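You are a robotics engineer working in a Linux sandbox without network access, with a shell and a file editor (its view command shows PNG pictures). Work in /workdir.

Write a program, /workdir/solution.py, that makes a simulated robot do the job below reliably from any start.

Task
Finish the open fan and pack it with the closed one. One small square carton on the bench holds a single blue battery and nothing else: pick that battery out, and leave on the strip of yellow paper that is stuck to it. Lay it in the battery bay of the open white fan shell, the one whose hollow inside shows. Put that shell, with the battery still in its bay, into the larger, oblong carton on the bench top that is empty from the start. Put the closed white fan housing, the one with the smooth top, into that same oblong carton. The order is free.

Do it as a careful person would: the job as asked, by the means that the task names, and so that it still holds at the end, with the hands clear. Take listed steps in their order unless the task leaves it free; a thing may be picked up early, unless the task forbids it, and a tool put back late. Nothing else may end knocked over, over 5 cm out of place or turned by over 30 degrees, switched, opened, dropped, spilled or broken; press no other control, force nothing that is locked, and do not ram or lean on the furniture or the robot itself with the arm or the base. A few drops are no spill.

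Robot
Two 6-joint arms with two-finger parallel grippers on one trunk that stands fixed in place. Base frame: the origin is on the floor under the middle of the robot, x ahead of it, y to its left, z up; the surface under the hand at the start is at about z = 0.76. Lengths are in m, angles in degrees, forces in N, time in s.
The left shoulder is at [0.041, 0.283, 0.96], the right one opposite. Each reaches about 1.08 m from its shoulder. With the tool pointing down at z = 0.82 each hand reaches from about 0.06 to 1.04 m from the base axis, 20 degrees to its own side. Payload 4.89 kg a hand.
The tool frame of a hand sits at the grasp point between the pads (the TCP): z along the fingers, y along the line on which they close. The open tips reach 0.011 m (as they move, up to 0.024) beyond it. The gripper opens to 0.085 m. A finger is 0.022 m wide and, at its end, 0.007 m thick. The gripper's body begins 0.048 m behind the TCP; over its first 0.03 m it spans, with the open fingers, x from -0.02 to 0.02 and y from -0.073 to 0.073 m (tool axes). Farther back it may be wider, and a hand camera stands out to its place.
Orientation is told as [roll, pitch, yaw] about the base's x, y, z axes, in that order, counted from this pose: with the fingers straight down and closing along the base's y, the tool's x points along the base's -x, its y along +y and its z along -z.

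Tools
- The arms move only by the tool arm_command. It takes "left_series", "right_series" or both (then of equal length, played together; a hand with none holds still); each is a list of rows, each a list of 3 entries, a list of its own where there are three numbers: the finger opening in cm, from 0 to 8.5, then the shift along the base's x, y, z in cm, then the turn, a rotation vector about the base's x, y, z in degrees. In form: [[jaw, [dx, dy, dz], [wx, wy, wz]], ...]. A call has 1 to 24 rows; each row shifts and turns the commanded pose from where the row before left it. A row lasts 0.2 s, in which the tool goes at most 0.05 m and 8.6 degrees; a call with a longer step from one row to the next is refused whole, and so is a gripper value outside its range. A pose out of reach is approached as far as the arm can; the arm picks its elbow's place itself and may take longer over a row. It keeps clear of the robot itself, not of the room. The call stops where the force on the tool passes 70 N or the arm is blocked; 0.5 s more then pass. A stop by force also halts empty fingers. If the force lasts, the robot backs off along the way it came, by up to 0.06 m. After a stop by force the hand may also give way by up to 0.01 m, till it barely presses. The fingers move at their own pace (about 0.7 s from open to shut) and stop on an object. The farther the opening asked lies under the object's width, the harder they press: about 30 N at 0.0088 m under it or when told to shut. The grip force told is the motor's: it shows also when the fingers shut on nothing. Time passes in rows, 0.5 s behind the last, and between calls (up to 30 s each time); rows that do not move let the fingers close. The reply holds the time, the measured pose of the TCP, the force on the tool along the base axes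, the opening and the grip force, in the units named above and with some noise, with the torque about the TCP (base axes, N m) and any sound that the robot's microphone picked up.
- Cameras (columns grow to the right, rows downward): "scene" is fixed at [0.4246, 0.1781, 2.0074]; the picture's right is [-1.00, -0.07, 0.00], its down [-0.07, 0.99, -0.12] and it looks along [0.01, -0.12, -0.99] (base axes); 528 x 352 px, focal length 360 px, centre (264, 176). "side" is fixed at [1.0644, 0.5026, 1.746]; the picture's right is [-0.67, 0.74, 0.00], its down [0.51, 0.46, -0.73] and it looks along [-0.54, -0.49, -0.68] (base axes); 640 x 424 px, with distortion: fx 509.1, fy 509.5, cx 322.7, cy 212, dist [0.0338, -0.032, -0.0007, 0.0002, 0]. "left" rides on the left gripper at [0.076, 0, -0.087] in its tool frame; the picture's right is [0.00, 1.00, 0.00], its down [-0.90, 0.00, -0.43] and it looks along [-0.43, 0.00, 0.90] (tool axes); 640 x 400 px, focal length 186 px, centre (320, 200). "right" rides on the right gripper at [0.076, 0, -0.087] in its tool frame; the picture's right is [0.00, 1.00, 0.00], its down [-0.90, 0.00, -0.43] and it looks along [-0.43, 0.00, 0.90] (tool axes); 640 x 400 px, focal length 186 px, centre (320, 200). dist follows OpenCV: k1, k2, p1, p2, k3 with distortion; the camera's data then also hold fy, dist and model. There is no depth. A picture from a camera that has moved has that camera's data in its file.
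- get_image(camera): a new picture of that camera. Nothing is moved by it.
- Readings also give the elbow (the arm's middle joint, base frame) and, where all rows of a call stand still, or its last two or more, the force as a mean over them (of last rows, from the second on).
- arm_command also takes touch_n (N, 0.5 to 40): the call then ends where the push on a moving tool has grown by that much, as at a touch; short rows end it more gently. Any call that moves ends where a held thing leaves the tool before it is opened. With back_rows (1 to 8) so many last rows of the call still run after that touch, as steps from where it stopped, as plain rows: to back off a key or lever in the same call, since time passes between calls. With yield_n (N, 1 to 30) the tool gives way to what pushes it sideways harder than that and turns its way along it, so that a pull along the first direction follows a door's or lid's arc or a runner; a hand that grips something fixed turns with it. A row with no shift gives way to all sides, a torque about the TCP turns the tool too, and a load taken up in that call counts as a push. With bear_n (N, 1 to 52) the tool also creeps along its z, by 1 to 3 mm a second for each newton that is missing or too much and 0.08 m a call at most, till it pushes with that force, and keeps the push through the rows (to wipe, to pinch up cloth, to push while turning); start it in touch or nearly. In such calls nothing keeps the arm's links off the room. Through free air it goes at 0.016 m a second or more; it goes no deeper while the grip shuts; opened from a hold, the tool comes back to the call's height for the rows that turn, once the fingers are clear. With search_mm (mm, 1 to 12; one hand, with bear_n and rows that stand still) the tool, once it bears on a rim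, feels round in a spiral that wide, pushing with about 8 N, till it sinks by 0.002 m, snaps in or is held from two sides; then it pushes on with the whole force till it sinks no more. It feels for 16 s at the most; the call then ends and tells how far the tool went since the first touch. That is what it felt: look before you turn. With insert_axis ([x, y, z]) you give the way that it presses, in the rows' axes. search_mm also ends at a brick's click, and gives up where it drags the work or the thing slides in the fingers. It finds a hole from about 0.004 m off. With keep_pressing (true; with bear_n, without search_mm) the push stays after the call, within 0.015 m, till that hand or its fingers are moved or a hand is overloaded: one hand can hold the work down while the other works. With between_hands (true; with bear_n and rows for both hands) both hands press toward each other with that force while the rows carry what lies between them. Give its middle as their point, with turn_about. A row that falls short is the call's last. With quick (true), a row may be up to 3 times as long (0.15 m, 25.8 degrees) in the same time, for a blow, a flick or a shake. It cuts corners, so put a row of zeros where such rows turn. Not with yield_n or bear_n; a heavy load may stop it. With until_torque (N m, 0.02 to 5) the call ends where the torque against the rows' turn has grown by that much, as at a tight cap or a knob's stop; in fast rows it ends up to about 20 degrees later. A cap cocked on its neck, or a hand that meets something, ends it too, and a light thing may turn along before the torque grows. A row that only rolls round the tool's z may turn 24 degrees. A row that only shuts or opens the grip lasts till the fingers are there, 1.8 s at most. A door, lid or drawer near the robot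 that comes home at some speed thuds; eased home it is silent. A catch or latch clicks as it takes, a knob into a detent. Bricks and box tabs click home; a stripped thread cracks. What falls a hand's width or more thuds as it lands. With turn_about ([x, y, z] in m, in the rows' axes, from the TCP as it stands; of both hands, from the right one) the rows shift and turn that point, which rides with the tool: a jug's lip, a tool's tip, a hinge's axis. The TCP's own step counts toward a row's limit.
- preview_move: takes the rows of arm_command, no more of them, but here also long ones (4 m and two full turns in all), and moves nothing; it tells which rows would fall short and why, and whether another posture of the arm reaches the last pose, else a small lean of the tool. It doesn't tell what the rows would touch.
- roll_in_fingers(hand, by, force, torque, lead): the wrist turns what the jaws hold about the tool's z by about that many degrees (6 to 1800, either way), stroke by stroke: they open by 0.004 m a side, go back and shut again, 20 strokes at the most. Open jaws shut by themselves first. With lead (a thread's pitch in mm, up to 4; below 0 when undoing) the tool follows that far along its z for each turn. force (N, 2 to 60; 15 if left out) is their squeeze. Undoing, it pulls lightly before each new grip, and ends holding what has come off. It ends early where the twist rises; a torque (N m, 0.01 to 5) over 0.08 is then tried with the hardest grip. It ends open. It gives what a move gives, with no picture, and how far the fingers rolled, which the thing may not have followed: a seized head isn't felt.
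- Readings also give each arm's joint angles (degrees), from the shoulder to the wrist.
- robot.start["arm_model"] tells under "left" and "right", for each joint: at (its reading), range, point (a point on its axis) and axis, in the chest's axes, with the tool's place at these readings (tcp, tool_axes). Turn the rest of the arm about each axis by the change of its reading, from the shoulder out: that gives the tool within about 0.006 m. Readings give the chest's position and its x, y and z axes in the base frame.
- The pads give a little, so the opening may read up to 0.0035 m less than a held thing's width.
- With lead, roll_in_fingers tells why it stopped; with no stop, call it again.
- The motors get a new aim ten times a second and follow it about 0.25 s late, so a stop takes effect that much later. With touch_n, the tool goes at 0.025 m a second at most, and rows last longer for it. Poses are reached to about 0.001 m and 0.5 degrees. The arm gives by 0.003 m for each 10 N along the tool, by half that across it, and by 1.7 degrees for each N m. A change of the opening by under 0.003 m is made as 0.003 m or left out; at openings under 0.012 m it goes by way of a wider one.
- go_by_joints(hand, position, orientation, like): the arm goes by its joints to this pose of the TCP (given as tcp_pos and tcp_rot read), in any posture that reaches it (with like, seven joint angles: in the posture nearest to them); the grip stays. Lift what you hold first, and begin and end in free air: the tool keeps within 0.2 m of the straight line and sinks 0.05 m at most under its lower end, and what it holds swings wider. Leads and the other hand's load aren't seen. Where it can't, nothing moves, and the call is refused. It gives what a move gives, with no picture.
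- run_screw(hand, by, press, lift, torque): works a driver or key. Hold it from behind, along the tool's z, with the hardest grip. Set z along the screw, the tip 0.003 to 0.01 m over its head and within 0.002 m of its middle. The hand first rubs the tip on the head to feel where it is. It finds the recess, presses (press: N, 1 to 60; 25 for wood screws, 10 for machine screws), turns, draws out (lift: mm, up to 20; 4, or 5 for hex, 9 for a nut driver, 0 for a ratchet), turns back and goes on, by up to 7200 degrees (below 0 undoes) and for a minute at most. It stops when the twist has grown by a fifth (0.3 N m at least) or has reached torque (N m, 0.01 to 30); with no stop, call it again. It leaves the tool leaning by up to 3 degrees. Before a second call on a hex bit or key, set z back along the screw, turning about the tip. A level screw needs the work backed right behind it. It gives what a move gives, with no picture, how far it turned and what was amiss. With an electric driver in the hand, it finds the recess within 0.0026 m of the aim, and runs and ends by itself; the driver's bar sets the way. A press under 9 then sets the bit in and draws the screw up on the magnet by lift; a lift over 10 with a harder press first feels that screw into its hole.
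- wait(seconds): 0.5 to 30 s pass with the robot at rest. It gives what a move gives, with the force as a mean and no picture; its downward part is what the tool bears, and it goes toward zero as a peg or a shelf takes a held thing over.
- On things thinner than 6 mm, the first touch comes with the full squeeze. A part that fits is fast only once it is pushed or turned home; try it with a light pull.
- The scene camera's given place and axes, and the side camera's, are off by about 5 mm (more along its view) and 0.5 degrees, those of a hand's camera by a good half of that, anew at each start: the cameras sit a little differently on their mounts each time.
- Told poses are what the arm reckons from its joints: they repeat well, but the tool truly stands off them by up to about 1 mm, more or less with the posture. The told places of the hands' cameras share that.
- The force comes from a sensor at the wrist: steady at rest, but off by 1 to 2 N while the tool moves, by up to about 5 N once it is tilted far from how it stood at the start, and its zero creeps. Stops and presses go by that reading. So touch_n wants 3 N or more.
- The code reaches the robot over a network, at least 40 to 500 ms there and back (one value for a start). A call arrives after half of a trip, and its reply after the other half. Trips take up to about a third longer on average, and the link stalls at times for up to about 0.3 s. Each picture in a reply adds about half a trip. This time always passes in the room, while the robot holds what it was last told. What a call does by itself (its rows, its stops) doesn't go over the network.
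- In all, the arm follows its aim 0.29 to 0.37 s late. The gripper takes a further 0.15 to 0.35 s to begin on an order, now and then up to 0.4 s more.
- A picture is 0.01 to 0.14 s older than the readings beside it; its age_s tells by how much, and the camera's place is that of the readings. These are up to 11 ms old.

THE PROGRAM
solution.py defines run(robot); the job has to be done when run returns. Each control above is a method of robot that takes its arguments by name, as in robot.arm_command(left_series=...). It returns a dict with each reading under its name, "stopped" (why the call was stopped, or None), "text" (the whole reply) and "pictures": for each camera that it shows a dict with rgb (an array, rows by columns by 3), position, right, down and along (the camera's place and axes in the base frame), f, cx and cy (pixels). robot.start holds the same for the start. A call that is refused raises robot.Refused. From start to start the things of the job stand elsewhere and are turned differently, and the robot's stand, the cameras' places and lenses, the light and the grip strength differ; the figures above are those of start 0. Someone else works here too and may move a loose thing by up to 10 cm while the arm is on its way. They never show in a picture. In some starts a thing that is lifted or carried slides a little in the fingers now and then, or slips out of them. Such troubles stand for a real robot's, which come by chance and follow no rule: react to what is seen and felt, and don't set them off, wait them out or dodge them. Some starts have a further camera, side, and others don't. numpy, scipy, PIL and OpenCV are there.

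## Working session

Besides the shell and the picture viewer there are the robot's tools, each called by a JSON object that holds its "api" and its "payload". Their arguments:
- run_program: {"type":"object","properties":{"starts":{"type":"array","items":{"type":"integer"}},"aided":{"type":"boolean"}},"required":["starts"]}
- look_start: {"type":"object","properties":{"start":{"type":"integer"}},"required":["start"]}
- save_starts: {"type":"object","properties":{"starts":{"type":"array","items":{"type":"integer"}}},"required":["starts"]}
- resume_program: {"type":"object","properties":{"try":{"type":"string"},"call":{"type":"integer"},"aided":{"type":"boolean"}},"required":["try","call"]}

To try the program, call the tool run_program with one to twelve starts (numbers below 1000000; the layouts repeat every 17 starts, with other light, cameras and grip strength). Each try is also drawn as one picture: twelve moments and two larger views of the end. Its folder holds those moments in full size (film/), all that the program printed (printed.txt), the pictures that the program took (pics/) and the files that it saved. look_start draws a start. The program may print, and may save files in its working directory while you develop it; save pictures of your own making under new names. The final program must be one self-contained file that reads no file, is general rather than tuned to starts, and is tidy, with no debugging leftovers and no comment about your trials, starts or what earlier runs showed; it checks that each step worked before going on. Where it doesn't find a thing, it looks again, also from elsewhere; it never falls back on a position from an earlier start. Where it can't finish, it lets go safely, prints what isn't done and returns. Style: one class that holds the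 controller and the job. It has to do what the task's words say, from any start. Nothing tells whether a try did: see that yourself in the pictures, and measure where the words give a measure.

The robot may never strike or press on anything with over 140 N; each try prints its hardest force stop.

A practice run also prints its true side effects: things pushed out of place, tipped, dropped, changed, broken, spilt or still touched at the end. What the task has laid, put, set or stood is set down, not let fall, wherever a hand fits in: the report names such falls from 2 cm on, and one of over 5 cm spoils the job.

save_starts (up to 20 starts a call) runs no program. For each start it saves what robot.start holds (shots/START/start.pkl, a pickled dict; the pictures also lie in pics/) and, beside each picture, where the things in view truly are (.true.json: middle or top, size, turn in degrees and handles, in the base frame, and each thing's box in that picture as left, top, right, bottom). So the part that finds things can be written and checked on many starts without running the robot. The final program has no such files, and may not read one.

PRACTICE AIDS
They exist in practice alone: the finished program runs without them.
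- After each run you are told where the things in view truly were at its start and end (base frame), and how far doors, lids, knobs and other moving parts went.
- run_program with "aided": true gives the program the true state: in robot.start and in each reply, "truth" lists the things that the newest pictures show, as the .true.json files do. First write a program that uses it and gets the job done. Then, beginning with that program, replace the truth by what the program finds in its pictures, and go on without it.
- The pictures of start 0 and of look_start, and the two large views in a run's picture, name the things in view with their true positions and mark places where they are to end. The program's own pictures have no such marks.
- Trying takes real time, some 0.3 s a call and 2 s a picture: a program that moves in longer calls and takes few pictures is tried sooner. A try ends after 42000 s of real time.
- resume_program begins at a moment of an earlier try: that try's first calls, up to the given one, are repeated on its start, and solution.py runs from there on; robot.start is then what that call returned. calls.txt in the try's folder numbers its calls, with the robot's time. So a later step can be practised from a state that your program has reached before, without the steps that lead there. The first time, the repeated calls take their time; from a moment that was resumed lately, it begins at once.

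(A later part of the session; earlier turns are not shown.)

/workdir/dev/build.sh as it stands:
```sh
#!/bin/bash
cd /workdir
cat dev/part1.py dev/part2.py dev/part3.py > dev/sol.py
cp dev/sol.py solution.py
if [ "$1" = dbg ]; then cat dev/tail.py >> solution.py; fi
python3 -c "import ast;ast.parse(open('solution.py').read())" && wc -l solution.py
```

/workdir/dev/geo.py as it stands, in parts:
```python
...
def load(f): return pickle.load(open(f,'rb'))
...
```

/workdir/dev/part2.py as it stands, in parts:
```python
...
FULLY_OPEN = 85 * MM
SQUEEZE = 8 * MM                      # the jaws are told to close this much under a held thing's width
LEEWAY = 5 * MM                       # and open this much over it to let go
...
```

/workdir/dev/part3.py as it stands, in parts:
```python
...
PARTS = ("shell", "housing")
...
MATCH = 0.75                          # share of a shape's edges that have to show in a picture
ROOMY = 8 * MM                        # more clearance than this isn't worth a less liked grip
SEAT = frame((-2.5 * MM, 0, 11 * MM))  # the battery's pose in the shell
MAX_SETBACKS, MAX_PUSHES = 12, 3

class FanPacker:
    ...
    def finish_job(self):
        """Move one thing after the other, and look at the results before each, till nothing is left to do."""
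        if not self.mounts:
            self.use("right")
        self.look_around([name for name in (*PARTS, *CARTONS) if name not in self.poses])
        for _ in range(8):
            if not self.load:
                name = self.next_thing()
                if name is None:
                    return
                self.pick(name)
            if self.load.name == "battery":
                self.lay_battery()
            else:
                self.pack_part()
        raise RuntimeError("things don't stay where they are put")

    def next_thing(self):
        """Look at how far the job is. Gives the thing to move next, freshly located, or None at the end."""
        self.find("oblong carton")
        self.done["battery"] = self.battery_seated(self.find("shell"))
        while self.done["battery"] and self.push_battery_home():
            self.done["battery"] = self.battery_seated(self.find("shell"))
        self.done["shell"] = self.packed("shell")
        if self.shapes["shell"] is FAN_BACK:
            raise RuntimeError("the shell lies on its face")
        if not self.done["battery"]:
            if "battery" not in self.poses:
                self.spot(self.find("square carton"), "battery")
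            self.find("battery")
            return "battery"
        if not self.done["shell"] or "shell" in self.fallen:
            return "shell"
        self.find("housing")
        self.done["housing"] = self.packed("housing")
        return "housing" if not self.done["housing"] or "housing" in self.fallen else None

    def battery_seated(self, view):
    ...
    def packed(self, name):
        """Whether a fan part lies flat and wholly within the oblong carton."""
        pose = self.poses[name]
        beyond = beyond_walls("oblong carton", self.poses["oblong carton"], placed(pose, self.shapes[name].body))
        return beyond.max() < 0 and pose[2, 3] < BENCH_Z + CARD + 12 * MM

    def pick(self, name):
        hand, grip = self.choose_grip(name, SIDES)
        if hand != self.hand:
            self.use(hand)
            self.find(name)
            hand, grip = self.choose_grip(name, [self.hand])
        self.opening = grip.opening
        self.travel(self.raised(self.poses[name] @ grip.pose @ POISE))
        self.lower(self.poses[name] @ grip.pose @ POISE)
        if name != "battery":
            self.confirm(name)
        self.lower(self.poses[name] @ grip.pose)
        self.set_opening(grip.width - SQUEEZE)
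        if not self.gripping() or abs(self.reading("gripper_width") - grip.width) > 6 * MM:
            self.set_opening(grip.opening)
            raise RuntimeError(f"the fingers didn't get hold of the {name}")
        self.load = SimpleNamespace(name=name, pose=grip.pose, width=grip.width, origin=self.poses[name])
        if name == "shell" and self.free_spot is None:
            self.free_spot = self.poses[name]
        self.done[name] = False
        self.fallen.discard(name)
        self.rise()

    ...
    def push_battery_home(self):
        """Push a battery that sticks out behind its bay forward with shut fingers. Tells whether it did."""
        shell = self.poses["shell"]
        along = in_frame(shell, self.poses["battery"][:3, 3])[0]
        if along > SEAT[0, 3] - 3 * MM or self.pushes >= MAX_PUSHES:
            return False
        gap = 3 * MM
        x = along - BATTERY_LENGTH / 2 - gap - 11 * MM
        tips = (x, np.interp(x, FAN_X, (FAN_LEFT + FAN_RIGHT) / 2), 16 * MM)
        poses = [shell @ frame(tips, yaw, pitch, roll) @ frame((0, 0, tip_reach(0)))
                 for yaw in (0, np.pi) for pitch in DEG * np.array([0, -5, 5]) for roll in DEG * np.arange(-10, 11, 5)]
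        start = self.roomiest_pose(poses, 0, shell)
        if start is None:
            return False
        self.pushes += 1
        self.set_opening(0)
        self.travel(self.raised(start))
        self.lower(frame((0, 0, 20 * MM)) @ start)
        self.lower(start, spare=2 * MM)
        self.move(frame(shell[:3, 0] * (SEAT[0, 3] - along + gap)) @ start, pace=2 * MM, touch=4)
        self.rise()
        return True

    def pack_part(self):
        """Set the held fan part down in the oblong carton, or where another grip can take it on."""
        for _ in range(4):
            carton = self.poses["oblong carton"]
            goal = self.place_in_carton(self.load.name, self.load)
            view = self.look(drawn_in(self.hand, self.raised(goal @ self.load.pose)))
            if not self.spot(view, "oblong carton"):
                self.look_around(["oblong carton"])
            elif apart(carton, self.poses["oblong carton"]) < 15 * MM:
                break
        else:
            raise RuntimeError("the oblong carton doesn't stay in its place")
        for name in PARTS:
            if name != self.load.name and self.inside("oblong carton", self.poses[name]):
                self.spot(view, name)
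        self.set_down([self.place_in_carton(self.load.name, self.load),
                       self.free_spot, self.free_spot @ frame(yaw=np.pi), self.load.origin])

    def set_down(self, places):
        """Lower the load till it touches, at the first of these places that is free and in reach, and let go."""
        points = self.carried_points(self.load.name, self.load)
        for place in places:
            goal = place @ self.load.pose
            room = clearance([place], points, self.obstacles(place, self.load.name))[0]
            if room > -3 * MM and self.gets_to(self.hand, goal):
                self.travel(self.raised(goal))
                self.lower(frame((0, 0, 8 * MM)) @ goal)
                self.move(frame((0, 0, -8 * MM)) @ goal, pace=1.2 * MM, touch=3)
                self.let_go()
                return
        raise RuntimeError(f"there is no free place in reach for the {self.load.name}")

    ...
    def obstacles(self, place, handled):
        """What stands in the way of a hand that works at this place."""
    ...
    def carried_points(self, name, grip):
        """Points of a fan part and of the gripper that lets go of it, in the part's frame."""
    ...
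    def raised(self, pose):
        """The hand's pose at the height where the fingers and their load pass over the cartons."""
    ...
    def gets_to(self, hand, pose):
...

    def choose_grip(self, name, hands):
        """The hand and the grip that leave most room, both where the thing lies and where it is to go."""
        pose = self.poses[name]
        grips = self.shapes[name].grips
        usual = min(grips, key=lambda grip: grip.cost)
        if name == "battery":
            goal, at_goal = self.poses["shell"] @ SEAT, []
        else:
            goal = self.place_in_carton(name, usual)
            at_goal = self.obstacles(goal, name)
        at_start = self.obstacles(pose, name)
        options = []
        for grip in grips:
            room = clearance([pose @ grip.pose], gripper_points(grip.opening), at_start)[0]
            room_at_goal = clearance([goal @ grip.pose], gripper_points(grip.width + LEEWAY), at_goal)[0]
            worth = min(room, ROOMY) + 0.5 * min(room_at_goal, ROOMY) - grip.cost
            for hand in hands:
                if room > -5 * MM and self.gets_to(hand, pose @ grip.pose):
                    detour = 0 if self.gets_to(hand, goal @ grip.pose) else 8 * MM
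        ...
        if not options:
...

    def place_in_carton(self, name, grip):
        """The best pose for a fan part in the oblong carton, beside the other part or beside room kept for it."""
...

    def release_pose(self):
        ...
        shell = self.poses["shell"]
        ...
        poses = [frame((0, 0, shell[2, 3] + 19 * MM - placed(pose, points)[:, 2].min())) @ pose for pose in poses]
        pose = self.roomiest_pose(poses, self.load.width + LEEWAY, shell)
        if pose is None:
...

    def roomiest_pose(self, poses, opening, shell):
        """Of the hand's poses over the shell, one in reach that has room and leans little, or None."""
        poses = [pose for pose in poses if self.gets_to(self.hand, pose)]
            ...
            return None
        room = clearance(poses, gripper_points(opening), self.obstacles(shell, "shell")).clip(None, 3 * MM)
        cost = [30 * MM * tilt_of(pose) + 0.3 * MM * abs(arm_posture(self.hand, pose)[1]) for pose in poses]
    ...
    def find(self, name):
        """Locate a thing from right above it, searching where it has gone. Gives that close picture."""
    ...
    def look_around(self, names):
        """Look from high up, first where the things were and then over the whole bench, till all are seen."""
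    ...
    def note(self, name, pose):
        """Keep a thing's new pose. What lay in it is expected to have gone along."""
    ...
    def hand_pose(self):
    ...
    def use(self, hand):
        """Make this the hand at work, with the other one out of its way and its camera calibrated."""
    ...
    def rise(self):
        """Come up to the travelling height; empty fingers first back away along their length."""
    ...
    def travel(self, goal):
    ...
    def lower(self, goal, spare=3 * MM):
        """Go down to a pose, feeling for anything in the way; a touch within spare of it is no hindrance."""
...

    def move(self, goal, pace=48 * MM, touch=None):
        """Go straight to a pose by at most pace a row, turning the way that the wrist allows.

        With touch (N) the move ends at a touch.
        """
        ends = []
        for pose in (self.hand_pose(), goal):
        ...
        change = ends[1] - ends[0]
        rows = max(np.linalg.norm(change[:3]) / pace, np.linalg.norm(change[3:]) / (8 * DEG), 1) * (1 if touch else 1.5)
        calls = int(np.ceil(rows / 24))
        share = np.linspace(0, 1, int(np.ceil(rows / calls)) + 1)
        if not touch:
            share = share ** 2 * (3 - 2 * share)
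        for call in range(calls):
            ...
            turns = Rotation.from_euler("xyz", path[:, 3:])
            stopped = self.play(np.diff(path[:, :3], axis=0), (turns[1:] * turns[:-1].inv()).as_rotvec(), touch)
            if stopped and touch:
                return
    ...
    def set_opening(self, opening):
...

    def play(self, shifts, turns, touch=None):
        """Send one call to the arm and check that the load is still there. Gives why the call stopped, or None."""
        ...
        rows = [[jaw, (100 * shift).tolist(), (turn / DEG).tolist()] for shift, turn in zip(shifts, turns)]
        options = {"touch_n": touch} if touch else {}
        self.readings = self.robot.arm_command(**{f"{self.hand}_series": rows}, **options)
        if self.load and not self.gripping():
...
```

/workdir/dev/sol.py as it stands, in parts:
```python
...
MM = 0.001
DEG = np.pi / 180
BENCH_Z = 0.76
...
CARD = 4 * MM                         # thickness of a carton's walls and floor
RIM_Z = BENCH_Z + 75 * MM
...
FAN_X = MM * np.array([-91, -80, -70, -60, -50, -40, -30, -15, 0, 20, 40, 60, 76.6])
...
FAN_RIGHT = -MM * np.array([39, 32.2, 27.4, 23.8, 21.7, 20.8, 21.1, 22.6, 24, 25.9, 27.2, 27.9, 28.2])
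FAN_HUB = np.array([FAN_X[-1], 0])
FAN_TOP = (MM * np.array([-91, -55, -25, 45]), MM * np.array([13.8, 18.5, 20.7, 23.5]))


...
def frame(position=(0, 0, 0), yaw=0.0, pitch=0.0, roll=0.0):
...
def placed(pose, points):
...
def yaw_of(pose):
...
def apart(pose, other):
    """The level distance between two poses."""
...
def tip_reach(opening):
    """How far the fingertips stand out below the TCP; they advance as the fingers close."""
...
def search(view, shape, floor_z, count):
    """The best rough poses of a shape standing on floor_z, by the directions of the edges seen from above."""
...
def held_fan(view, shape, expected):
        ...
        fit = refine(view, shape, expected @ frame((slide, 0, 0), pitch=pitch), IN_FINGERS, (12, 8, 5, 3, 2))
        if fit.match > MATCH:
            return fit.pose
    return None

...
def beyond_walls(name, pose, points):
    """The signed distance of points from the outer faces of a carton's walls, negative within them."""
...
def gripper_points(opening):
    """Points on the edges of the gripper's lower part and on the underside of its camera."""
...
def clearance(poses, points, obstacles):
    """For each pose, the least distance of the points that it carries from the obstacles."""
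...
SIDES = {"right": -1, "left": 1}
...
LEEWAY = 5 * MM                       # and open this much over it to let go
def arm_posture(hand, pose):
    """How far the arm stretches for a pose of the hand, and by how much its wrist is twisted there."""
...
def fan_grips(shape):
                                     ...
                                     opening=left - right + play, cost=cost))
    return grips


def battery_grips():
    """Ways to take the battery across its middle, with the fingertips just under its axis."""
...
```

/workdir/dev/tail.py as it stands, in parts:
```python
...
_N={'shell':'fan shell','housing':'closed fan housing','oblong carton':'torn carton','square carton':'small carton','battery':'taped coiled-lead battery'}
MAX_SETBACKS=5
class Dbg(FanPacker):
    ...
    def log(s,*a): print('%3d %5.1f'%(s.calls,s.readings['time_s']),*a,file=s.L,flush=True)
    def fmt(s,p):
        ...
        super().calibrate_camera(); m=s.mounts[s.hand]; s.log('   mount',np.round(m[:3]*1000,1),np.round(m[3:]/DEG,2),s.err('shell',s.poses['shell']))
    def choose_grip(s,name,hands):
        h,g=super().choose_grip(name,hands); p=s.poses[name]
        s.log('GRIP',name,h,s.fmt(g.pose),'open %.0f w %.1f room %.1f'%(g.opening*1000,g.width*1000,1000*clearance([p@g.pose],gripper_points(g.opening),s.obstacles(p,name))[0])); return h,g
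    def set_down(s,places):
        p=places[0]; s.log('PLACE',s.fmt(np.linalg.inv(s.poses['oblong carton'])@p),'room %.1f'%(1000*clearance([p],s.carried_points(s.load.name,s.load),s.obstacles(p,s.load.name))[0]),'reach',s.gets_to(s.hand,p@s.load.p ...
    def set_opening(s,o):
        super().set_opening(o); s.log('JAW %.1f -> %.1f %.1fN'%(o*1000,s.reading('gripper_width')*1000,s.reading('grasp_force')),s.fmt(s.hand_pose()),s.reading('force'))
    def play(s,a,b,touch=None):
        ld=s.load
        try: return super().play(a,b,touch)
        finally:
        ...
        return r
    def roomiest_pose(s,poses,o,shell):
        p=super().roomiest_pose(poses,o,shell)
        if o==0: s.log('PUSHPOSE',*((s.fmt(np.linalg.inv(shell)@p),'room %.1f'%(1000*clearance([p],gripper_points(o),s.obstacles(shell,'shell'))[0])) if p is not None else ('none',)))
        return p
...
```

View /workdir/dev/t1.png

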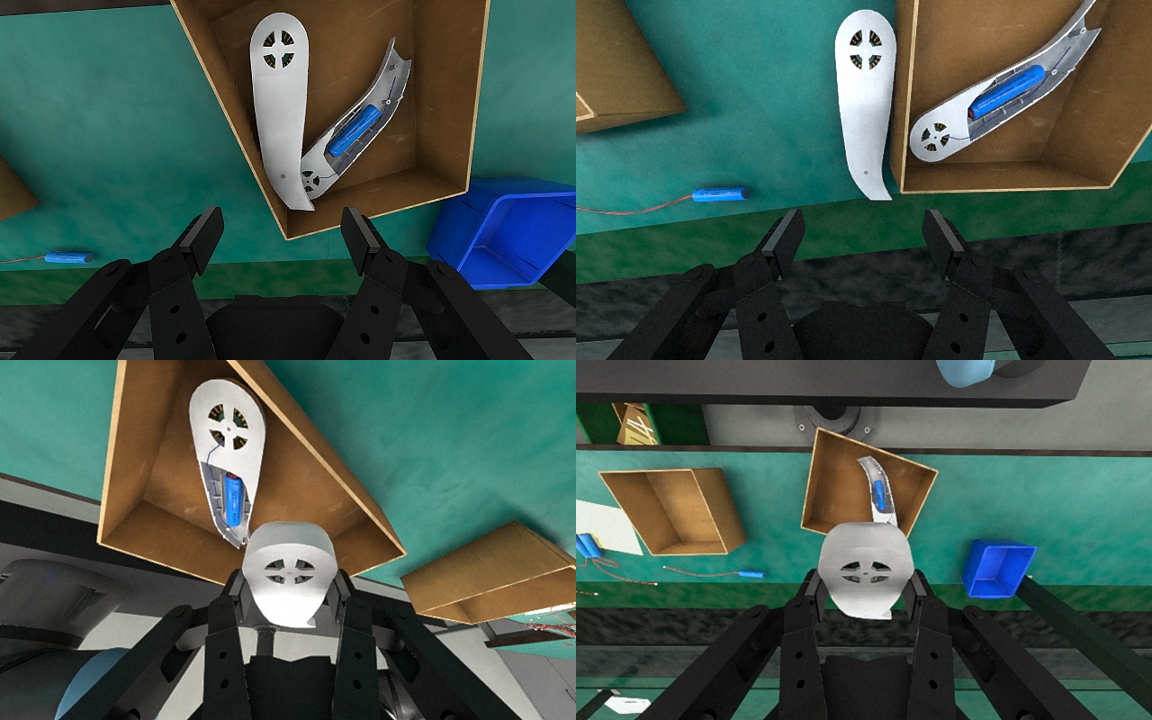

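```bash
cd /workdir/dev && grep -h "GRIP" ../runs/01[012]_*/log.txt | awk '{print $4,$NF}' | sort -k2 -n | head -5 | paste -s; python3 - <<'E'
s=open('part1.py').read()
s=s.replace('''        if fit.match > MATCH:
            return fit.pose
''','''        if fit.match > MATCH and np.linalg.norm(fit.pose[:3, 3] - expected[:3, 3]) < 40 * MM:
            return fit.pose
''')
open('part1.py','w').write(s)
s=open('part2.py').read()
s=s.replace('''    return grips


def battery_grips''','''    return sorted(grips, key=lambda grip: grip.cost)


def battery_grips''')
open('part2.py','w').write(s)

s=open('part3.py').read()
def sub(a,b):
    global s
    assert s.count(a)==1,(s.count(a),a)
    s=s.replace(a,b)
sub('''                self.pick(name)
            if self.load.name''','''                if self.cramped(name):
                    self.drag_clear(name)
                    continue
                self.pick(name)
            if self.load.name''')
sub('for _ in range(8):','for _ in range(10):')
sub('''        if not self.done["shell"] or "shell" in self.fallen:
            return "shell"
        self.find("housing")
        self.done["housing"] = self.packed("housing")
        return "housing" if not self.done["housing"] or "housing" in self.fallen else None
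''','''        if self.wants_packing("shell"):
            return "shell"
        self.find("housing")
        self.done["housing"] = self.packed("housing")
        return "housing" if self.wants_packing("housing") else None

    def wants_packing(self, name):
        """A fan part that has fallen into the carton is laid down anew too, if it is easy to take."""
        return not self.done[name] or name in self.fallen and self.choose_grip(name, SIDES).room > 2 * MM
''')
sub('''        """Whether a fan part lies flat and wholly within the oblong carton."""
        pose = self.poses[name]
        beyond = beyond_walls("oblong carton", self.poses["oblong carton"], placed(pose, self.shapes[name].body))
        return beyond.max() < 0 and pose[2, 3] < BENCH_Z + CARD + 12 * MM
''','''        """Whether a fan part lies wholly within the oblong carton and under its rim."""
        body = placed(self.poses[name], self.shapes[name].body)
        beyond = beyond_walls("oblong carton", self.poses["oblong carton"], body)
        return beyond.max() < 0 and body[:, 2].max() + FAN_TOP[1][-1] < RIM_Z
''')
sub('''        hand, grip = self.choose_grip(name, SIDES)
        if hand != self.hand:
            self.use(hand)
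            self.find(name)
            hand, grip = self.choose_grip(name, [self.hand])
        self.opening = grip.opening
''','''        choice = self.choose_grip(name, SIDES)
        if choice.hand != self.hand:
            self.use(choice.hand)
            self.find(name)
            choice = self.choose_grip(name, [self.hand])
        if choice.room < -5 * MM:
            raise RuntimeError(f"there is no room for the fingers round the {name}")
        grip = choice.grip
        self.opening = grip.opening
''')
sub('''        start = self.roomiest_pose(poses, 0, shell)
        if start is None:
            return False
        self.pushes += 1
        self.set_opening(0)
        self.travel(self.raised(start))
        self.lower(frame((0, 0, 20 * MM)) @ start)
        self.lower(start, spare=2 * MM)
        self.move(frame(shell[:3, 0] * (SEAT[0, 3] - along + gap)) @ start, pace=2 * MM, touch=4)
        self.rise()
        return True
''','''        start = self.roomiest_pose(poses, 0, "shell")
        if start is None:
            return False
        self.pushes += 1
        self.poke(start)
        self.move(frame(shell[:3, 0] * (SEAT[0, 3] - along + gap)) @ start, pace=2 * MM, touch_n=4)
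        self.rise()
        return True

    def drag_clear(self, name):
        """Draw a fan part away from what it lies against, with shut fingertips pressed on its top."""
        pose = self.poses[name]
        shifts = np.array([frame(yaw=yaw)[:3, 0] * way for way in MM * np.array([15, 30, 45, 60])
                           for yaw in DEG * np.arange(0, 360, 15)])
        room = clearance([frame(shift) @ pose for shift in shifts], self.carried_points(name, self.shapes[name].grips[0]),
                         self.obstacles(pose, name))
        shift = shifts[np.argmax(room.clip(None, 2 * ROOMY) - 0.05 * np.linalg.norm(shifts, axis=1))]
        top = placed(pose, (FAN_BALANCE, 0, FAN_TOP[1][-1]))
        start = self.roomiest_pose([frame(top, yaw_of(pose) + turn) @ frame((0, 0, tip_reach(0)))
                                    for turn in DEG * np.arange(0, 360, 45)], 0, name)
        if start is None:
            raise RuntimeError(f"the fingertips can't get at the {name}")
        self.poke(frame((0, 0, 6 * MM)) @ start)
        self.move(frame((0, 0, -8 * MM)) @ start, pace=1.5 * MM, touch_n=4)
        self.move(frame(shift) @ self.hand_pose(), pace=6 * MM, bear_n=7)
        self.rise()
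        self.note(name, frame(shift) @ pose)

    def poke(self, pose):
        """Bring the shut fingers down to a pose."""
        self.set_opening(0)
        self.travel(self.raised(pose))
        self.lower(frame((0, 0, 15 * MM)) @ pose)
        self.lower(pose)
''')
sub('''                self.look_around(["oblong carton"])
            elif apart(''','''                self.look_around(["oblong carton"])
            if apart(''')
old=s[s.index('    def choose_grip(self'):s.index('    def place_in_carton(')]
sub(old,'''    def cramped(self, name):
        """Whether a thing is a fan part that leaves the fingers no room on one side."""
        return name in PARTS and self.choose_grip(name, SIDES).room < -2 * MM

    def choose_grip(self, name, hands):
        """The hand and the grip that leave most room, both where the thing lies and where it is to go."""
        pose = self.poses[name]
        grips = self.shapes[name].grips
        if name == "battery":
            goal, at_goal = self.poses["shell"] @ SEAT, []
        else:
            goal = self.place_in_carton(name, grips[0])
            at_goal = self.obstacles(goal, name)
        at_start = self.obstacles(pose, name)
        choices = []
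        for grip in grips:
            room = clearance([pose @ grip.pose], gripper_points(grip.opening), at_start)[0]
            room_at_goal = clearance([goal @ grip.pose], gripper_points(grip.width + LEEWAY), at_goal)[0]
            worth = min(room, ROOMY) + 2 * min(room, 0) + 0.5 * min(room_at_goal, ROOMY) - grip.cost
            for hand in hands:
                if self.gets_to(hand, pose @ grip.pose):
                    detour = 0 if self.gets_to(hand, goal @ grip.pose) else 8 * MM
                    twist = max(abs(arm_posture(hand, place @ grip.pose)[1]) for place in (pose, goal))
                    effort = detour + 2 * MM * (hand != self.hand) + 0.3 * MM * twist
                    choices.append(SimpleNamespace(hand=hand, grip=grip, room=room, worth=worth - effort))
        if not choices:
            raise RuntimeError(f"the {name} is out of reach")
        return max(choices, key=lambda choice: choice.worth)

''')
sub('self.roomiest_pose(poses, self.load.width + LEEWAY, shell)','self.roomiest_pose(poses, self.load.width + LEEWAY, "shell")')
sub('''    def roomiest_pose(self, poses, opening, shell):
        """Of the hand's poses over the shell, one''','''    def roomiest_pose(self, poses, opening, name):
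        """Of the hand's poses over a fan part, one''')
sub('''self.obstacles(shell, "shell")).clip(None, 3 * MM)''','''self.obstacles(self.poses[name], name)).clip(None, 3 * MM)''')
s=s.replace(', touch=3)',', touch_n=3)').replace(', touch=4)',', touch_n=4)')
sub('''    def move(self, goal, pace=48 * MM, touch=None):
        """Go straight to a pose by at most pace a row, turning the way that the wrist allows.

        With touch (N) the move ends at a touch.
        """
''','''    def move(self, goal, pace=48 * MM, **feel):
        """Go straight to a pose by at most pace a row, turning the way that the wrist allows.

        feel holds arm_command's options for contact. A move without them eases in and out.
        """
''')
sub('* (1 if touch else 1.5)','* (1 if feel else 1.5)')
sub('        if not touch:\n','        if not feel:\n')
sub('.as_rotvec(), touch)\n            if stopped and touch:','.as_rotvec(), **feel)\n            if stopped and feel:')
sub('def play(self, shifts, turns, touch=None):','def play(self, shifts, turns, **feel):')
sub('''        options = {"touch_n": touch} if touch else {}
''','')
sub('rows}, **options)','rows}, **feel)')
open('part3.py','w').write(s)
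s=open('part1.py').read()
sub('''FAN_HUB = np.array([FAN_X[-1], 0])
''','''FAN_HUB = np.array([FAN_X[-1], 0])
FAN_BALANCE = 20 * MM
''')
open('part1.py','w').write(s)

s=open('tail.py').read()
old=s[s.index('    def choose_grip('):s.index('    def set_down(')]
sub(old,'''    def choose_grip(s,name,hands):
        c=super().choose_grip(name,hands); g=c.grip; m=(name,c.hand,s.fmt(g.pose),'open %.0f w %.1f room %.1f'%(g.opening*1000,g.width*1000,1000*c.room))
        if m!=getattr(s,'lastg',0): s.log('GRIP',*m)
        s.lastg=m; return c
    def drag_clear(s,name):
        a=s.poses[name]; super().drag_clear(name); s.log('DRAGGED',s.fmt(a),'->',s.fmt(s.poses[name]))
''')
sub('def play(s,a,b,touch=None):','def play(s,a,b,**k):')
sub('super().play(a,b,touch)','super().play(a,b,**k)')
sub("""    def roomiest_pose(s,poses,o,shell):
        p=super().roomiest_pose(poses,o,shell)
""","""    def roomiest_pose(s,poses,o,name):
        p=super().roomiest_pose(poses,o,name); shell=s.poses[name]
""")
sub("s.obstacles(shell,'shell')","s.obstacles(shell,name)")
open('tail.py','w').write(s)
E
cat > sum.sh <<'E'
#!/bin/bash
# usage: sum.sh RUN  -> condensed log after the first drop/slip
sed -n '/DROP\|left the tool/,$p' /workdir/runs/$1/log.txt | grep -v "spot oblong.*ERR\|spot shell.*ERR\|seated True\|LOOK.*\]$\|STOP  \|slipped" | cut -c1-${3:-150} | awk '!seen[substr($0,11,44)]++' | head -${2:-25}
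E
chmod +x sum.sh
./build.sh dbg; cat fault.py >> ../solution.py; echo "DROPS={'housing':1}; BACK=(0.0,0.2)" >> ../solution.py
python3 -m pyflakes sol.py 2>&1 | head
```

```text
shell 6.8	battery 7.0	shell 7.0	battery 7.1	battery 7.1
1214 solution.py
python3.13: No module named pyflakes
```

{"api": "run_program", "payload": {"starts": [15,109,105,110], "aided": true}}

```text
start 15: the program ran to its end; ended at 225 s after 118 calls; force stops 0; side effects: none; picture: runs/014_start15/film.png
truly, at the start (base frame, m): taped coiled-lead battery middle [0.401, -0.24, 0.774], turned 0.0 degrees; battery bay top [0.42, -0.01, 0.762], turned 0.0 degrees; fan shell middle [0.427, -0.016, 0.773], turned 0.0 degrees; torn carton middle [0.356, 0.34, 0.797], turned -73.0 degrees; closed fan housing middle [0.828, -0.209, 0.771], turned -66.0 degrees; small carton middle [0.385, -0.205, 0.798], turned -88.0 degrees; battery lead middle [0.589, -0.269, 0.763]; battery middle [0.585, -0.12, 0.769], turned -96.0 degrees; fan wheel middle [0.497, -0.01, 0.772], turned to 0.0 degrees (shut 0.0, open 360.0)
truly, at the end (base frame, m): taped coiled-lead battery middle [0.388, 0.365, 0.775], turned -43.0 degrees; battery bay top [0.389, 0.363, 0.766], turned -43.0 degrees; fan shell middle [0.39, 0.354, 0.777], turned -43.0 degrees; torn carton middle [0.356, 0.34, 0.797], turned -73.0 degrees; closed fan housing middle [0.836, -0.111, 0.771], turned -69.0 degrees
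truly, parts that move: fan wheel turns from 0 (shut) to 360 (open) degrees: 0 at the start, -6.8 to 0 on the way, -0.2 at the end; fan wheel turns from 0 (shut) to 360 (open) degrees: 0 at the start, 0 to 0 on the way, 0 at the end; fan wheel turns from 0 (shut) to 360 (open) degrees: 0 at the start, 0 to 0 on the way, 0 at the end; fan wheel turns from 0 (shut) to 360 (open) degrees: -4.9 at the start, -4.9 to -4.9 on the way, -4.9 at the end
Setback: the shell slipped out of the fingers.
Setback: the shell slipped out of the fingers.
Setback: the shell slipped out of the fingers.
Setback: the shell slipped out of the fingers.
Setback: the housing isn't where it was.
Not done: the housing isn't in the oblong carton.

start 109: the program ran to its end; ended at 244 s after 108 calls; force stops 0; side effects: none; picture: runs/014_start109/film.png
truly, at the start (base frame, m): taped coiled-lead battery middle [0.401, -0.29, 0.774], turned 0.0 degrees; battery bay top [0.42, -0.06, 0.762], turned 0.0 degrees; fan shell middle [0.427, -0.066, 0.773], turned 0.0 degrees; torn carton middle [0.346, 0.169, 0.797], turned -17.0 degrees; closed fan housing middle [0.804, -0.647, 0.772], turned -44.0 degrees; battery lead middle [0.589, -0.319, 0.763]; small carton middle [0.385, -0.255, 0.798], turned -88.0 degrees; release sheet middle [0.44, -0.553, 0.76], its own corners [[0.392, -0.45, 0.76], [0.351, -0.625, 0.761], [0.488, -0.656, 0.762], [0.528, -0.481, 0.76]], 100% lying open; battery middle [0.491, -0.593, 0.769], turned -5.0 degrees; battery middle [0.585, -0.17, 0.769], turned -96.0 degrees; battery lead middle [0.584, -0.587, 0.762]; battery middle [0.494, -0.622, 0.769], turned 6.0 degrees; fan wheel middle [0.497, -0.06, 0.772], turned to 0.0 degrees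 (shut 0.0, open 360.0); battery lead middle [0.545, -0.683, 0.762]
truly, at the end (base frame, m): taped coiled-lead battery middle [0.347, 0.207, 0.776], turned 13.0 degrees; battery bay top [0.345, 0.208, 0.766], turned 13.0 degrees; fan shell middle [0.353, 0.204, 0.777], turned 13.0 degrees; torn carton middle [0.346, 0.169, 0.797], turned -17.0 degrees; closed fan housing middle [0.328, 0.132, 0.777], turned -165.0 degrees
truly, parts that move: fan wheel turns from 0 (shut) to 360 (open) degrees: 0 at the start, -0.9 to 0.5 on the way, -0.9 at the end; fan wheel turns from 0 (shut) to 360 (open) degrees: -1.8 at the start, -1.8 to -1.8 on the way, -1.8 at the end; fan wheel turns from 0 (shut) to 360 (open) degrees: -0 at the start, -0 to -0 on the way, -0 at the end; fan wheel turns from 0 (shut) to 360 (open) degrees: -1.6 at the start, -1.6 to -1.6 on the way, -1.6 at the end; fan wheel turns from 0 (shut) to 360 (open) degrees: -1.6 at the start, -1.6 to -1.6 on the way, -1.6 at the end; fan wheel turns from 0 (shut) to 360 (open) degrees: -1.5 at the start, -1.5 to -1.5 on the way, -1.5 at the end; fan wheel turns from 0 (shut) to 360 (open) degrees: -1.5 at the start, -1.5 to -1.5 on the way, -1.5 at the end; fan wheel turns from 0 (shut) to 360 (open) degrees: -1.5 at the start, -1.5 to -1.5 on the way, -1.5 at the end
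Setback: the housing slipped out of the fingers.
Done: the fan is finished and packed.

start 105: the program ran to its end; ended at 192 s after 94 calls; force stops 0; side effects: shell belt was dropped, not set down; closed fan housing was let fall 6 cm into its place; picture: runs/014_start105/film.png
truly, at the start (base frame, m): taped coiled-lead battery middle [0.401, -0.24, 0.774], turned 0.0 degrees; battery bay top [0.42, -0.01, 0.762], turned 0.0 degrees; fan shell middle [0.427, -0.016, 0.773], turned 0.0 degrees; torn carton middle [0.451, 0.159, 0.797], turned -97.0 degrees; closed fan housing middle [0.684, -0.137, 0.772], turned -133.0 degrees; battery lead middle [0.589, -0.269, 0.763]; battery lead middle [0.584, -0.537, 0.762]; battery middle [0.491, -0.543, 0.769], turned -5.0 degrees; fan wheel middle [0.497, -0.01, 0.772], turned to 0.0 degrees (shut 0.0, open 360.0); battery middle [0.494, -0.572, 0.769], turned 6.0 degrees; release sheet middle [0.44, -0.503, 0.76], its own corners [[0.392, -0.4, 0.76], [0.351, -0.575, 0.761], [0.488, -0.606, 0.762], [0.528, -0.431, 0.76]], 100% lying open; fan wheel middle [0.641, -0.192, 0.772], turned to -0.0 degrees (shut 0.0, open 360.0); battery lead middle [0.545, -0.633, 0.762]; battery middle [0.585, -0.12, 0.769], turned -96.0 degrees; small carton middle [0.385, -0.205, 0.798], turned -88.0 degrees
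truly, at the end (base frame, m): taped coiled-lead battery middle [0.489, 0.168, 0.776], turned -67.0 degrees; battery bay top [0.491, 0.167, 0.766], turned -67.0 degrees; fan shell middle [0.489, 0.158, 0.777], turned -67.0 degrees; torn carton middle [0.451, 0.159, 0.797], turned -97.0 degrees; closed fan housing middle [0.416, 0.159, 0.777], turned 114.0 degrees
truly, parts that move: fan wheel turns from 0 (shut) to 360 (open) degrees: 0 at the start, -0.3 to 0 on the way, -0.3 at the end; fan wheel turns from 0 (shut) to 360 (open) degrees: -0 at the start, -0 to 0.2 on the way, 0.2 at the end; fan wheel turns from 0 (shut) to 360 (open) degrees: -0 at the start, -0 to 0.3 on the way, 0.3 at the end; fan wheel turns from 0 (shut) to 360 (open) degrees: -0.3 at the start, -0.3 to -0.3 on the way, -0.3 at the end; fan wheel turns from 0 (shut) to 360 (open) degrees: 0.3 at the start, 0.3 to 0.3 on the way, 0.3 at the end; fan wheel turns from 0 (shut) to 360 (open) degrees: 0.3 at the start, 0.3 to 0.3 on the way, 0.3 at the end; fan wheel turns from 0 (shut) to 360 (open) degrees: 0.3 at the start, 0.3 to 0.3 on the way, 0.3 at the end; fan wheel turns from 0 (shut) to 360 (open) degrees: 0.3 at the start, 0.2 to 0.3 on the way, 0.2 at the end
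Setback: the housing slipped out of the fingers.
Done: the fan is finished and packed.

start 110: the program ran to its end; ended at 207 s after 101 calls; force stops 0; side effects: none; picture: runs/014_start110/film.png
truly, at the start (base frame, m): taped coiled-lead battery middle [0.402, -0.24, 0.774], turned 0.0 degrees; battery bay top [0.421, -0.01, 0.762], turned 0.0 degrees; fan shell middle [0.428, -0.016, 0.773], turned 0.0 degrees; torn carton middle [0.398, 0.179, 0.797], turned 178.0 degrees; closed fan housing middle [0.814, -0.51, 0.772], turned 29.0 degrees; battery lead middle [0.584, -0.537, 0.762]; battery middle [0.491, -0.543, 0.769], turned -5.0 degrees; battery middle [0.494, -0.572, 0.769], turned 6.0 degrees; release sheet middle [0.44, -0.503, 0.76], its own corners [[0.392, -0.4, 0.76], [0.352, -0.575, 0.761], [0.488, -0.606, 0.762], [0.528, -0.431, 0.76]], 100% lying open; battery lead middle [0.546, -0.633, 0.762]; fan wheel middle [0.497, -0.01, 0.772], turned to 0.0 degrees (shut 0.0, open 360.0); battery lead middle [0.589, -0.269, 0.763]; release sheet middle [0.393, -0.662, 0.76], its own corners [[0.358, -0.547, 0.76], [0.299, -0.738, 0.76], [0.428, -0.777, 0.76], [0.487, -0.586, 0.76]], 100% lying open; battery middle [0.585, -0.12, 0.769], turned -96.0 degrees; fan wheel middle [0.872, -0.471, 0.77], turned to 0.0 degrees (shut 0.0, open 360.0); battery lead middle [0.564, -0.851, 0.81]
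truly, at the end (base frame, m): taped coiled-lead battery middle [0.387, 0.215, 0.776], turned 27.0 degrees; battery bay top [0.387, 0.218, 0.766], turned 28.0 degrees; fan shell middle [0.395, 0.216, 0.777], turned 28.0 degrees; torn carton middle [0.398, 0.179, 0.797], turned 178.0 degrees; closed fan housing middle [0.399, 0.142, 0.777], turned -152.0 degrees
truly, parts that move: fan wheel turns from 0 (shut) to 360 (open) degrees: 0 at the start, 0 to 0 on the way, 0 at the end; fan wheel turns from 0 (shut) to 360 (open) degrees: 0 at the start, 0 to 0 on the way, 0 at the end; fan wheel turns from 0 (shut) to 360 (open) degrees: 0 at the start, -1.1 to 0 on the way, -1.1 at the end; fan wheel turns from 0 (shut) to 360 (open) degrees: -0.3 at the start, -0.3 to -0.3 on the way, -0.3 at the end; fan wheel turns from 0 (shut) to 360 (open) degrees: -1.7 at the start, -1.7 to -1.7 on the way, -1.7 at the end; fan wheel turns from 0 (shut) to 360 (open) degrees: -12.4 at the start, -12.4 to -12.4 on the way, -12.4 at the end; fan wheel turns from 0 (shut) to 360 (open) degrees: -12.4 at the start, -12.4 to -12.4 on the way, -12.4 at the end; fan wheel turns from 0 (shut) to 360 (open) degrees: -12.4 at the start, -12.4 to -12.4 on the way, -12.4 at the end
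Setback: the housing slipped out of the fingers.
Done: the fan is finished and packed.
```

```bash
cd /workdir; sed -n '/GRIP shell/,$p' runs/014_start15/log.txt | grep -v "spot oblong.*ERR\|LOOK.*\]$\|SETBACK the shell" | sed 's/stopped in row/r/; s/(right hand): the held thing//' | cut -c1-135; grep -i -o "stopped in row.*" runs/014_start15/calls.txt | head -3; for s in 105 110; do echo == $s; dev/sum.sh 014_start$s 9 125; done
```

```text
 38  69.5 GRIP shell right [10.0 0.0 26.7 | 0.0 0.0 0.0] open 72 w 51.9 room 31.6
 41  75.1    spot shell [420.4 -8.6 760.0 | 0.0 0.0 -0.1] ERR(0.3 1.7 0.0 -0.1) tilt 0
 43  79.2 JAW 43.9 -> 50.3 17.1N [429.7 -8.2 786.7 | 0.2 0.0 -0.5] [0.3, 0.3, 0.2]
 44  81.0 STOP r 7  left the tool [430.1 -8.5 888.3 | 0.1 0.1 -0.5] [-0.1, 0.5, -0.2] 0.0405 0.0
 48  87.6    spot shell [428.8 -11.6 760.0 | 0.0 0.0 1.4] ERR(-0.1 1.8 0.0 0.4) tilt 0
 48  87.6    seated True [-5.3 -1.9 10.0 | 0.0 0.0 178.1]
 48  87.6 GRIP shell right [10.0 0.0 26.7 | 0.0 0.0 0.0] open 72 w 51.9 room 28.6
 51  93.2    spot shell [429.0 -11.6 760.0 | 0.0 0.0 1.4] ERR(0.0 1.8 0.0 0.4) tilt 0
 53  97.2 JAW 43.9 -> 50.3 17.9N [439.2 -11.7 786.5 | 0.3 0.2 1.5] [-0.3, 0.1, -0.1]
 55 101.7 STOP r 9  left the tool [417.1 173.5 890.3 | -0.3 0.3 -20.9] [-0.1, 0.1, 0.0] 0.0439 0.1
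 59 106.5    spot shell [430.4 91.4 760.0 | 0.0 0.0 -13.4] ERR(-1.4 1.0 0.0 -0.4) tilt 0
 61 108.5    spot shell [430.5 92.0 760.0 | 0.0 0.0 -13.3] ERR(-1.4 1.6 0.0 -0.3) tilt 0
 61 108.5    seated True [-1.5 0.3 10.0 | 0.0 0.0 -176.5]
 61 108.5 GRIP shell right [10.0 0.0 26.7 | 0.0 0.0 0.0] open 72 w 51.9 room 94.4
 64 114.6    spot shell [431.0 91.7 760.0 | 0.0 0.0 -13.4] ERR(-0.9 1.4 0.0 -0.4) tilt 0
 66 118.8 JAW 43.9 -> 50.3 18.1N [440.5 89.6 786.4 | 0.0 0.0 -13.3] [0.0, -0.1, 0.3]
 67 120.8 STOP r 7  left the tool [440.6 89.7 890.6 | 0.2 -0.1 -13.3] [0.0, -0.1, -0.8] 0.0408 0.0
 71 126.4    spot shell [443.6 86.8 760.0 | 0.0 0.0 -18.0] ERR(-1.0 1.0 0.0 -0.0) tilt 0
 71 126.4    seated True [-1.3 -0.2 10.0 | 0.0 0.0 -177.4]
 71 126.4 GRIP shell right [10.0 0.0 26.7 | 0.0 0.0 0.0] open 72 w 51.9 room 98.0
 74 132.6    spot shell [444.2 86.6 760.0 | 0.0 0.0 -18.0] ERR(-0.3 1.0 0.0 -0.0) tilt 0
 76 136.8 JAW 43.9 -> 50.7 20.0N [453.9 83.3 786.9 | 0.0 -0.2 -17.9] [-0.1, 0.0, 0.2]
 77 138.7 STOP r 6  left the tool [453.7 83.2 881.0 | -0.3 -0.1 -17.9] [-0.2, 0.1, -1.1] 0.0435 0.1
 81 144.4    spot shell [449.9 82.7 760.0 | 0.0 0.0 -18.2] ERR(-1.9 1.6 0.0 -0.2) tilt 0
 81 144.4    seated True [-1.4 0.1 10.0 | 0.0 0.0 -179.7]
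 81 144.4 GRIP shell right [10.0 0.0 26.7 | 0.0 0.0 0.0] open 72 w 51.9 room 103.6
 84 150.7    spot shell [450.7 82.4 760.0 | 0.0 0.0 -18.3] ERR(-1.0 1.6 0.0 -0.3) tilt 0
 86 154.9 JAW 43.9 -> 50.7 20.1N [460.7 79.3 787.2 | 0.1 0.0 -18.2] [-0.3, 0.2, 0.1]
 89 160.5 LOOK 28 right [395.1 356.2 889.5 | -0.3 -0.1 -43.6] load [-0.4 0.5 -32.8 | -0.0 0.8 -0.5]  ERR(-1.2 -0.1 -3.3 -0.1) tilt 1
 89 160.5 PLACE [38.5 10.9 4.0 | 0.0 0.0 -60.0] room 11.0 reach True goal [388.1 363.1 796.8 | -0.0 -0.8 -42.9]
 92 169.4 STOP r 13 (right hand): TOUCH [387.8 363.4 794.1 | -0.1 -0.6 -42.6] [-0.3, -0.2, 0.6] 0.049 15.9
 93 171.4 JAW 56.9 -> 57.5 0.0N [387.8 363.4 794.1 | -0.1 -0.7 -42.6] [-0.2, -0.1, -0.1]
 99 183.2    spot shell [387.2 364.7 764.0 | 0.0 0.0 -43.0] ERR(-2.4 0.2 0.0 -0.0) tilt 0
 99 183.2    seated True [-9.3 0.4 10.0 | 0.0 0.0 179.3]
 99 183.2 PUSHPOSE [-56.8 -4.5 40.2 | 0.0 0.0 180.0] room 4.0
100 186.0 JAW 0.0 -> 0.0 18.4N [358.3 390.4 889.7 | 0.0 0.1 137.0] [0.0, 0.3, 0.4]
106 196.7 PUSHED
108 198.4    spot shell [387.6 364.7 764.0 | 0.0 0.0 -43.0] ERR(-2.2 0.5 0.0 -0.0) tilt 0
108 198.4    seated True [-3.5 0.3 10.0 | 0.0 0.0 179.7]
111 208.2    spot housing [829.3 -198.3 760.0 | 0.0 0.0 -65.7] ERR(-2.3 -0.2 2.0 0.3) tilt 0
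111 208.2 GRIP housing right [10.0 0.0 26.7 | 0.0 0.0 0.0] open 72 w 51.9 room 65.7
114 215.0    spot housing [839.7 -100.7 760.0 | 0.0 0.0 -69.8] ERR(-1.4 1.4 2.0 -0.8) tilt 0
114 215.0 SETBACK the housing isn't where it was
118 224.7 END real 300 True True False
== 105
 64 134.5 DROP housing 42 mm before [442.7 122.1 862.8 | 0.0 -0.1 124.6]
 72 147.6    spot housing [444.4 122.6 774.6 | -14.8 5.5 125.9] ERR(-0.8 -1.9 -2.4 -0.1) tilt 16
 72 147.6 GRIP housing right [20.0 0.0 26.5 | 0.0 0.0 0.0] open 73 w 53.2 room 6.0
 75 155.6    spot housing [445.8 122.2 778.1 | -15.1 6.4 126.3] ERR(-1.9 -2.8 1.1 0.3) tilt 16
 77 159.8 JAW 45.2 -> 52.4 30.2N [427.3 136.2 801.7 | -15.4 6.6 126.2] [-0.1, -0.2, 1.7]
 80 164.1 LOOK 23 right [407.0 166.6 890.1 | -0.1 0.1 113.5] load [-19.3 0.8 -26.7 | 0.0 0.3 0.2]  ERR(-0.0 -0.5 1.4 -0.3) ti
 80 164.1 PLACE [36.2 13.0 4.0 | 0.0 0.0 -59.2] room 9.5 reach True goal [406.8 167.2 790.8 | -0.0 -0.3 113.5]
 83 172.9 STOP stopped in row 8 (right hand): TOUCH [406.7 167.7 791.5 | -0.2 -0.3 113.6] [0.4, 0.1, 1.8] 0.0524 30.5
 84 174.7 JAW 58.2 -> 58.4 0.0N [406.7 167.7 791.5 | -0.2 -0.3 113.6] [0.5, 0.0, 0.8]
== 110
 70 151.5 DROP housing 32 mm before [425.9 112.7 863.6 | -0.5 0.1 -159.2]
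 77 161.6    spot housing [415.1 144.9 764.0 | 0.0 0.0 -146.6] ERR(-1.0 0.7 0.0 0.4) tilt 0
 79 163.7    spot housing [415.0 144.8 764.0 | 0.0 0.0 -146.7] ERR(-0.9 0.7 0.0 0.3) tilt 0
 79 163.7 GRIP housing right [10.0 0.0 26.7 | 0.0 0.0 180.0] open 66 w 51.9 room 8.7
 82 171.3    spot housing [415.2 144.8 764.0 | 0.0 0.0 -146.7] ERR(-1.0 0.9 0.0 0.3) tilt 0
 84 175.2 JAW 43.9 -> 50.5 18.1N [406.6 139.6 790.0 | 0.3 0.3 33.3] [-0.1, -0.4, 1.6]
 87 178.9 LOOK 26 right [399.5 134.7 889.9 | -0.4 0.1 28.0] load [9.7 -1.0 -24.0 | 0.0 1.3 -180.0]  ERR(-1.6 0.8 2.9 0.1) til
 87 178.9    spot shell NO
 87 178.9 PLACE [-38.5 -10.9 4.0 | 0.0 0.0 120.0] room 11.0 reach True goal [399.8 136.0 788.2 | -0.0 1.3 28.1]
```

```bash
cd /workdir && python3 - <<'E'
import re,glob
out={}
for f in sorted(glob.glob('runs/01[0-4]_*/log.txt')):
    st=int(f.split('start')[1].split('/')[0]); name=None; row=[]; drop=False
    for l in open(f):
        m=re.search(r'GRIP (\w+) \w+ \[(.*?)\]',l)
        if m: name=m.group(1); g=[float(x) for x in m.group(2).replace('|','').split()]
        m=re.search(r'JAW ([\d.]+) -> ([\d.]+) ([\d.]+)N',l)
        if m and float(m.group(3))>5 and float(m.group(1))>1: row.append(name[0]+'%.0f'%float(m.group(3)))
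        if 'left the tool' in l: row[-1]+='!'
        m=re.search(r'load \[(.*?)\]',l)
        if m and name!='battery' and g[4]==0:
            ld=[float(x) for x in m.group(1).replace('|','').split()]
            if abs(abs(ld[0])-abs(g[0]))>4.5 and not row[-1].endswith('~'): row[-1]+='~'
    out.setdefault(st,[]).append(' '.join(row))
for k in sorted(out): print(k,' | '.join(out[k]))
E
```

```text
1 b22 s30 h30
2 b28 s21 h22
3 b29 s24 h24
4 b20 s18 h18
5 b32 s23 h23
6 b32 s22 h22! | b32 s22~ h22! h22! h22
7 b26 s38 h38
8 b31 s25 h24! h23! h23
9 b28 s23 h27
10 b17 s24 h19~
11 b28 s36 h40
12 b16 s22 h22
13 b25 s21 h28
14 b35 s24 h24! h24! h24~
15 b17 s18~ h20~ | b17 s18~ h20 | b17 s17! s18! s18! s20! s20~
16 b27 s23 h23
101 b23 s29 h30
102 b20 s17 h23 | b20 s17 h22 h18
103 b21 s18 h18 | b21 s18 h18 h17
104 b27 s23 h23 | b28 s23 h23 h25
105 b21 s30 h29 | b21 s30 h30 | b21 s30 h30 h30
106 b23 s26 h26
107 b31 s21 h21! h21~
108 b28 s39 h39
109 b21 s19~ h19 | b21 s20 h19! h19 h20 | b21 s19~ h19 h19
110 b24 s20 h18 h18
```

```bash
cd /workdir/dev && sed -i 's/^SQUEEZE = 8 \* MM       /SQUEEZE = 13 * MM      /' part2.py && sed -i 's/^MAX_SETBACKS=5$//' tail.py && sed -i 's/^MAX_SETBACKS, MAX_PUSHES = 12, 3/MAX_SETBACKS, MAX_PUSHES = 16, 3/' part3.py && grep -n "^SQUEEZE" part2.py && ./build.sh dbg
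cat > forces.py <<'E'
import re,glob,sys
for f in sorted(glob.glob('/workdir/runs/%s_*/log.txt'%sys.argv[1])):
    name=None; row=[]
    for l in open(f):
        m=re.search(r'GRIP (\w+) \w+ \[(.*?)\]',l)
        if m: name=m.group(1); g=[float(x) for x in m.group(2).replace('|','').split()]
        m=re.search(r'JAW ([\d.]+) -> ([\d.]+) ([\d.]+)N',l)
        if m and float(m.group(3))>5 and float(m.group(1))>1: row.append(name[0]+'%.0f'%float(m.group(3)))
        if 'left the tool' in l: row[-1]+='!'
        m=re.search(r'load \[(.*?)\]',l)
        if m and name!='battery' and g[4]==0:
            ld=[float(x) for x in m.group(1).replace('|','').split()]
            if abs(abs(ld[0])-abs(g[0]))>4.5 and not row[-1].endswith('~'): row[-1]+='~'
        for w in ('PUSHED','DRAGGED','/BACK','seated False','FLIP'):
            if w in l and row and w not in row: row.append(w)
    print(f.split('/')[-2],' '.join(row))
E
```

```text
82:SQUEEZE = 13 * MM                     # the jaws are told to close this much under a held thing's width
1214 solution.py
```

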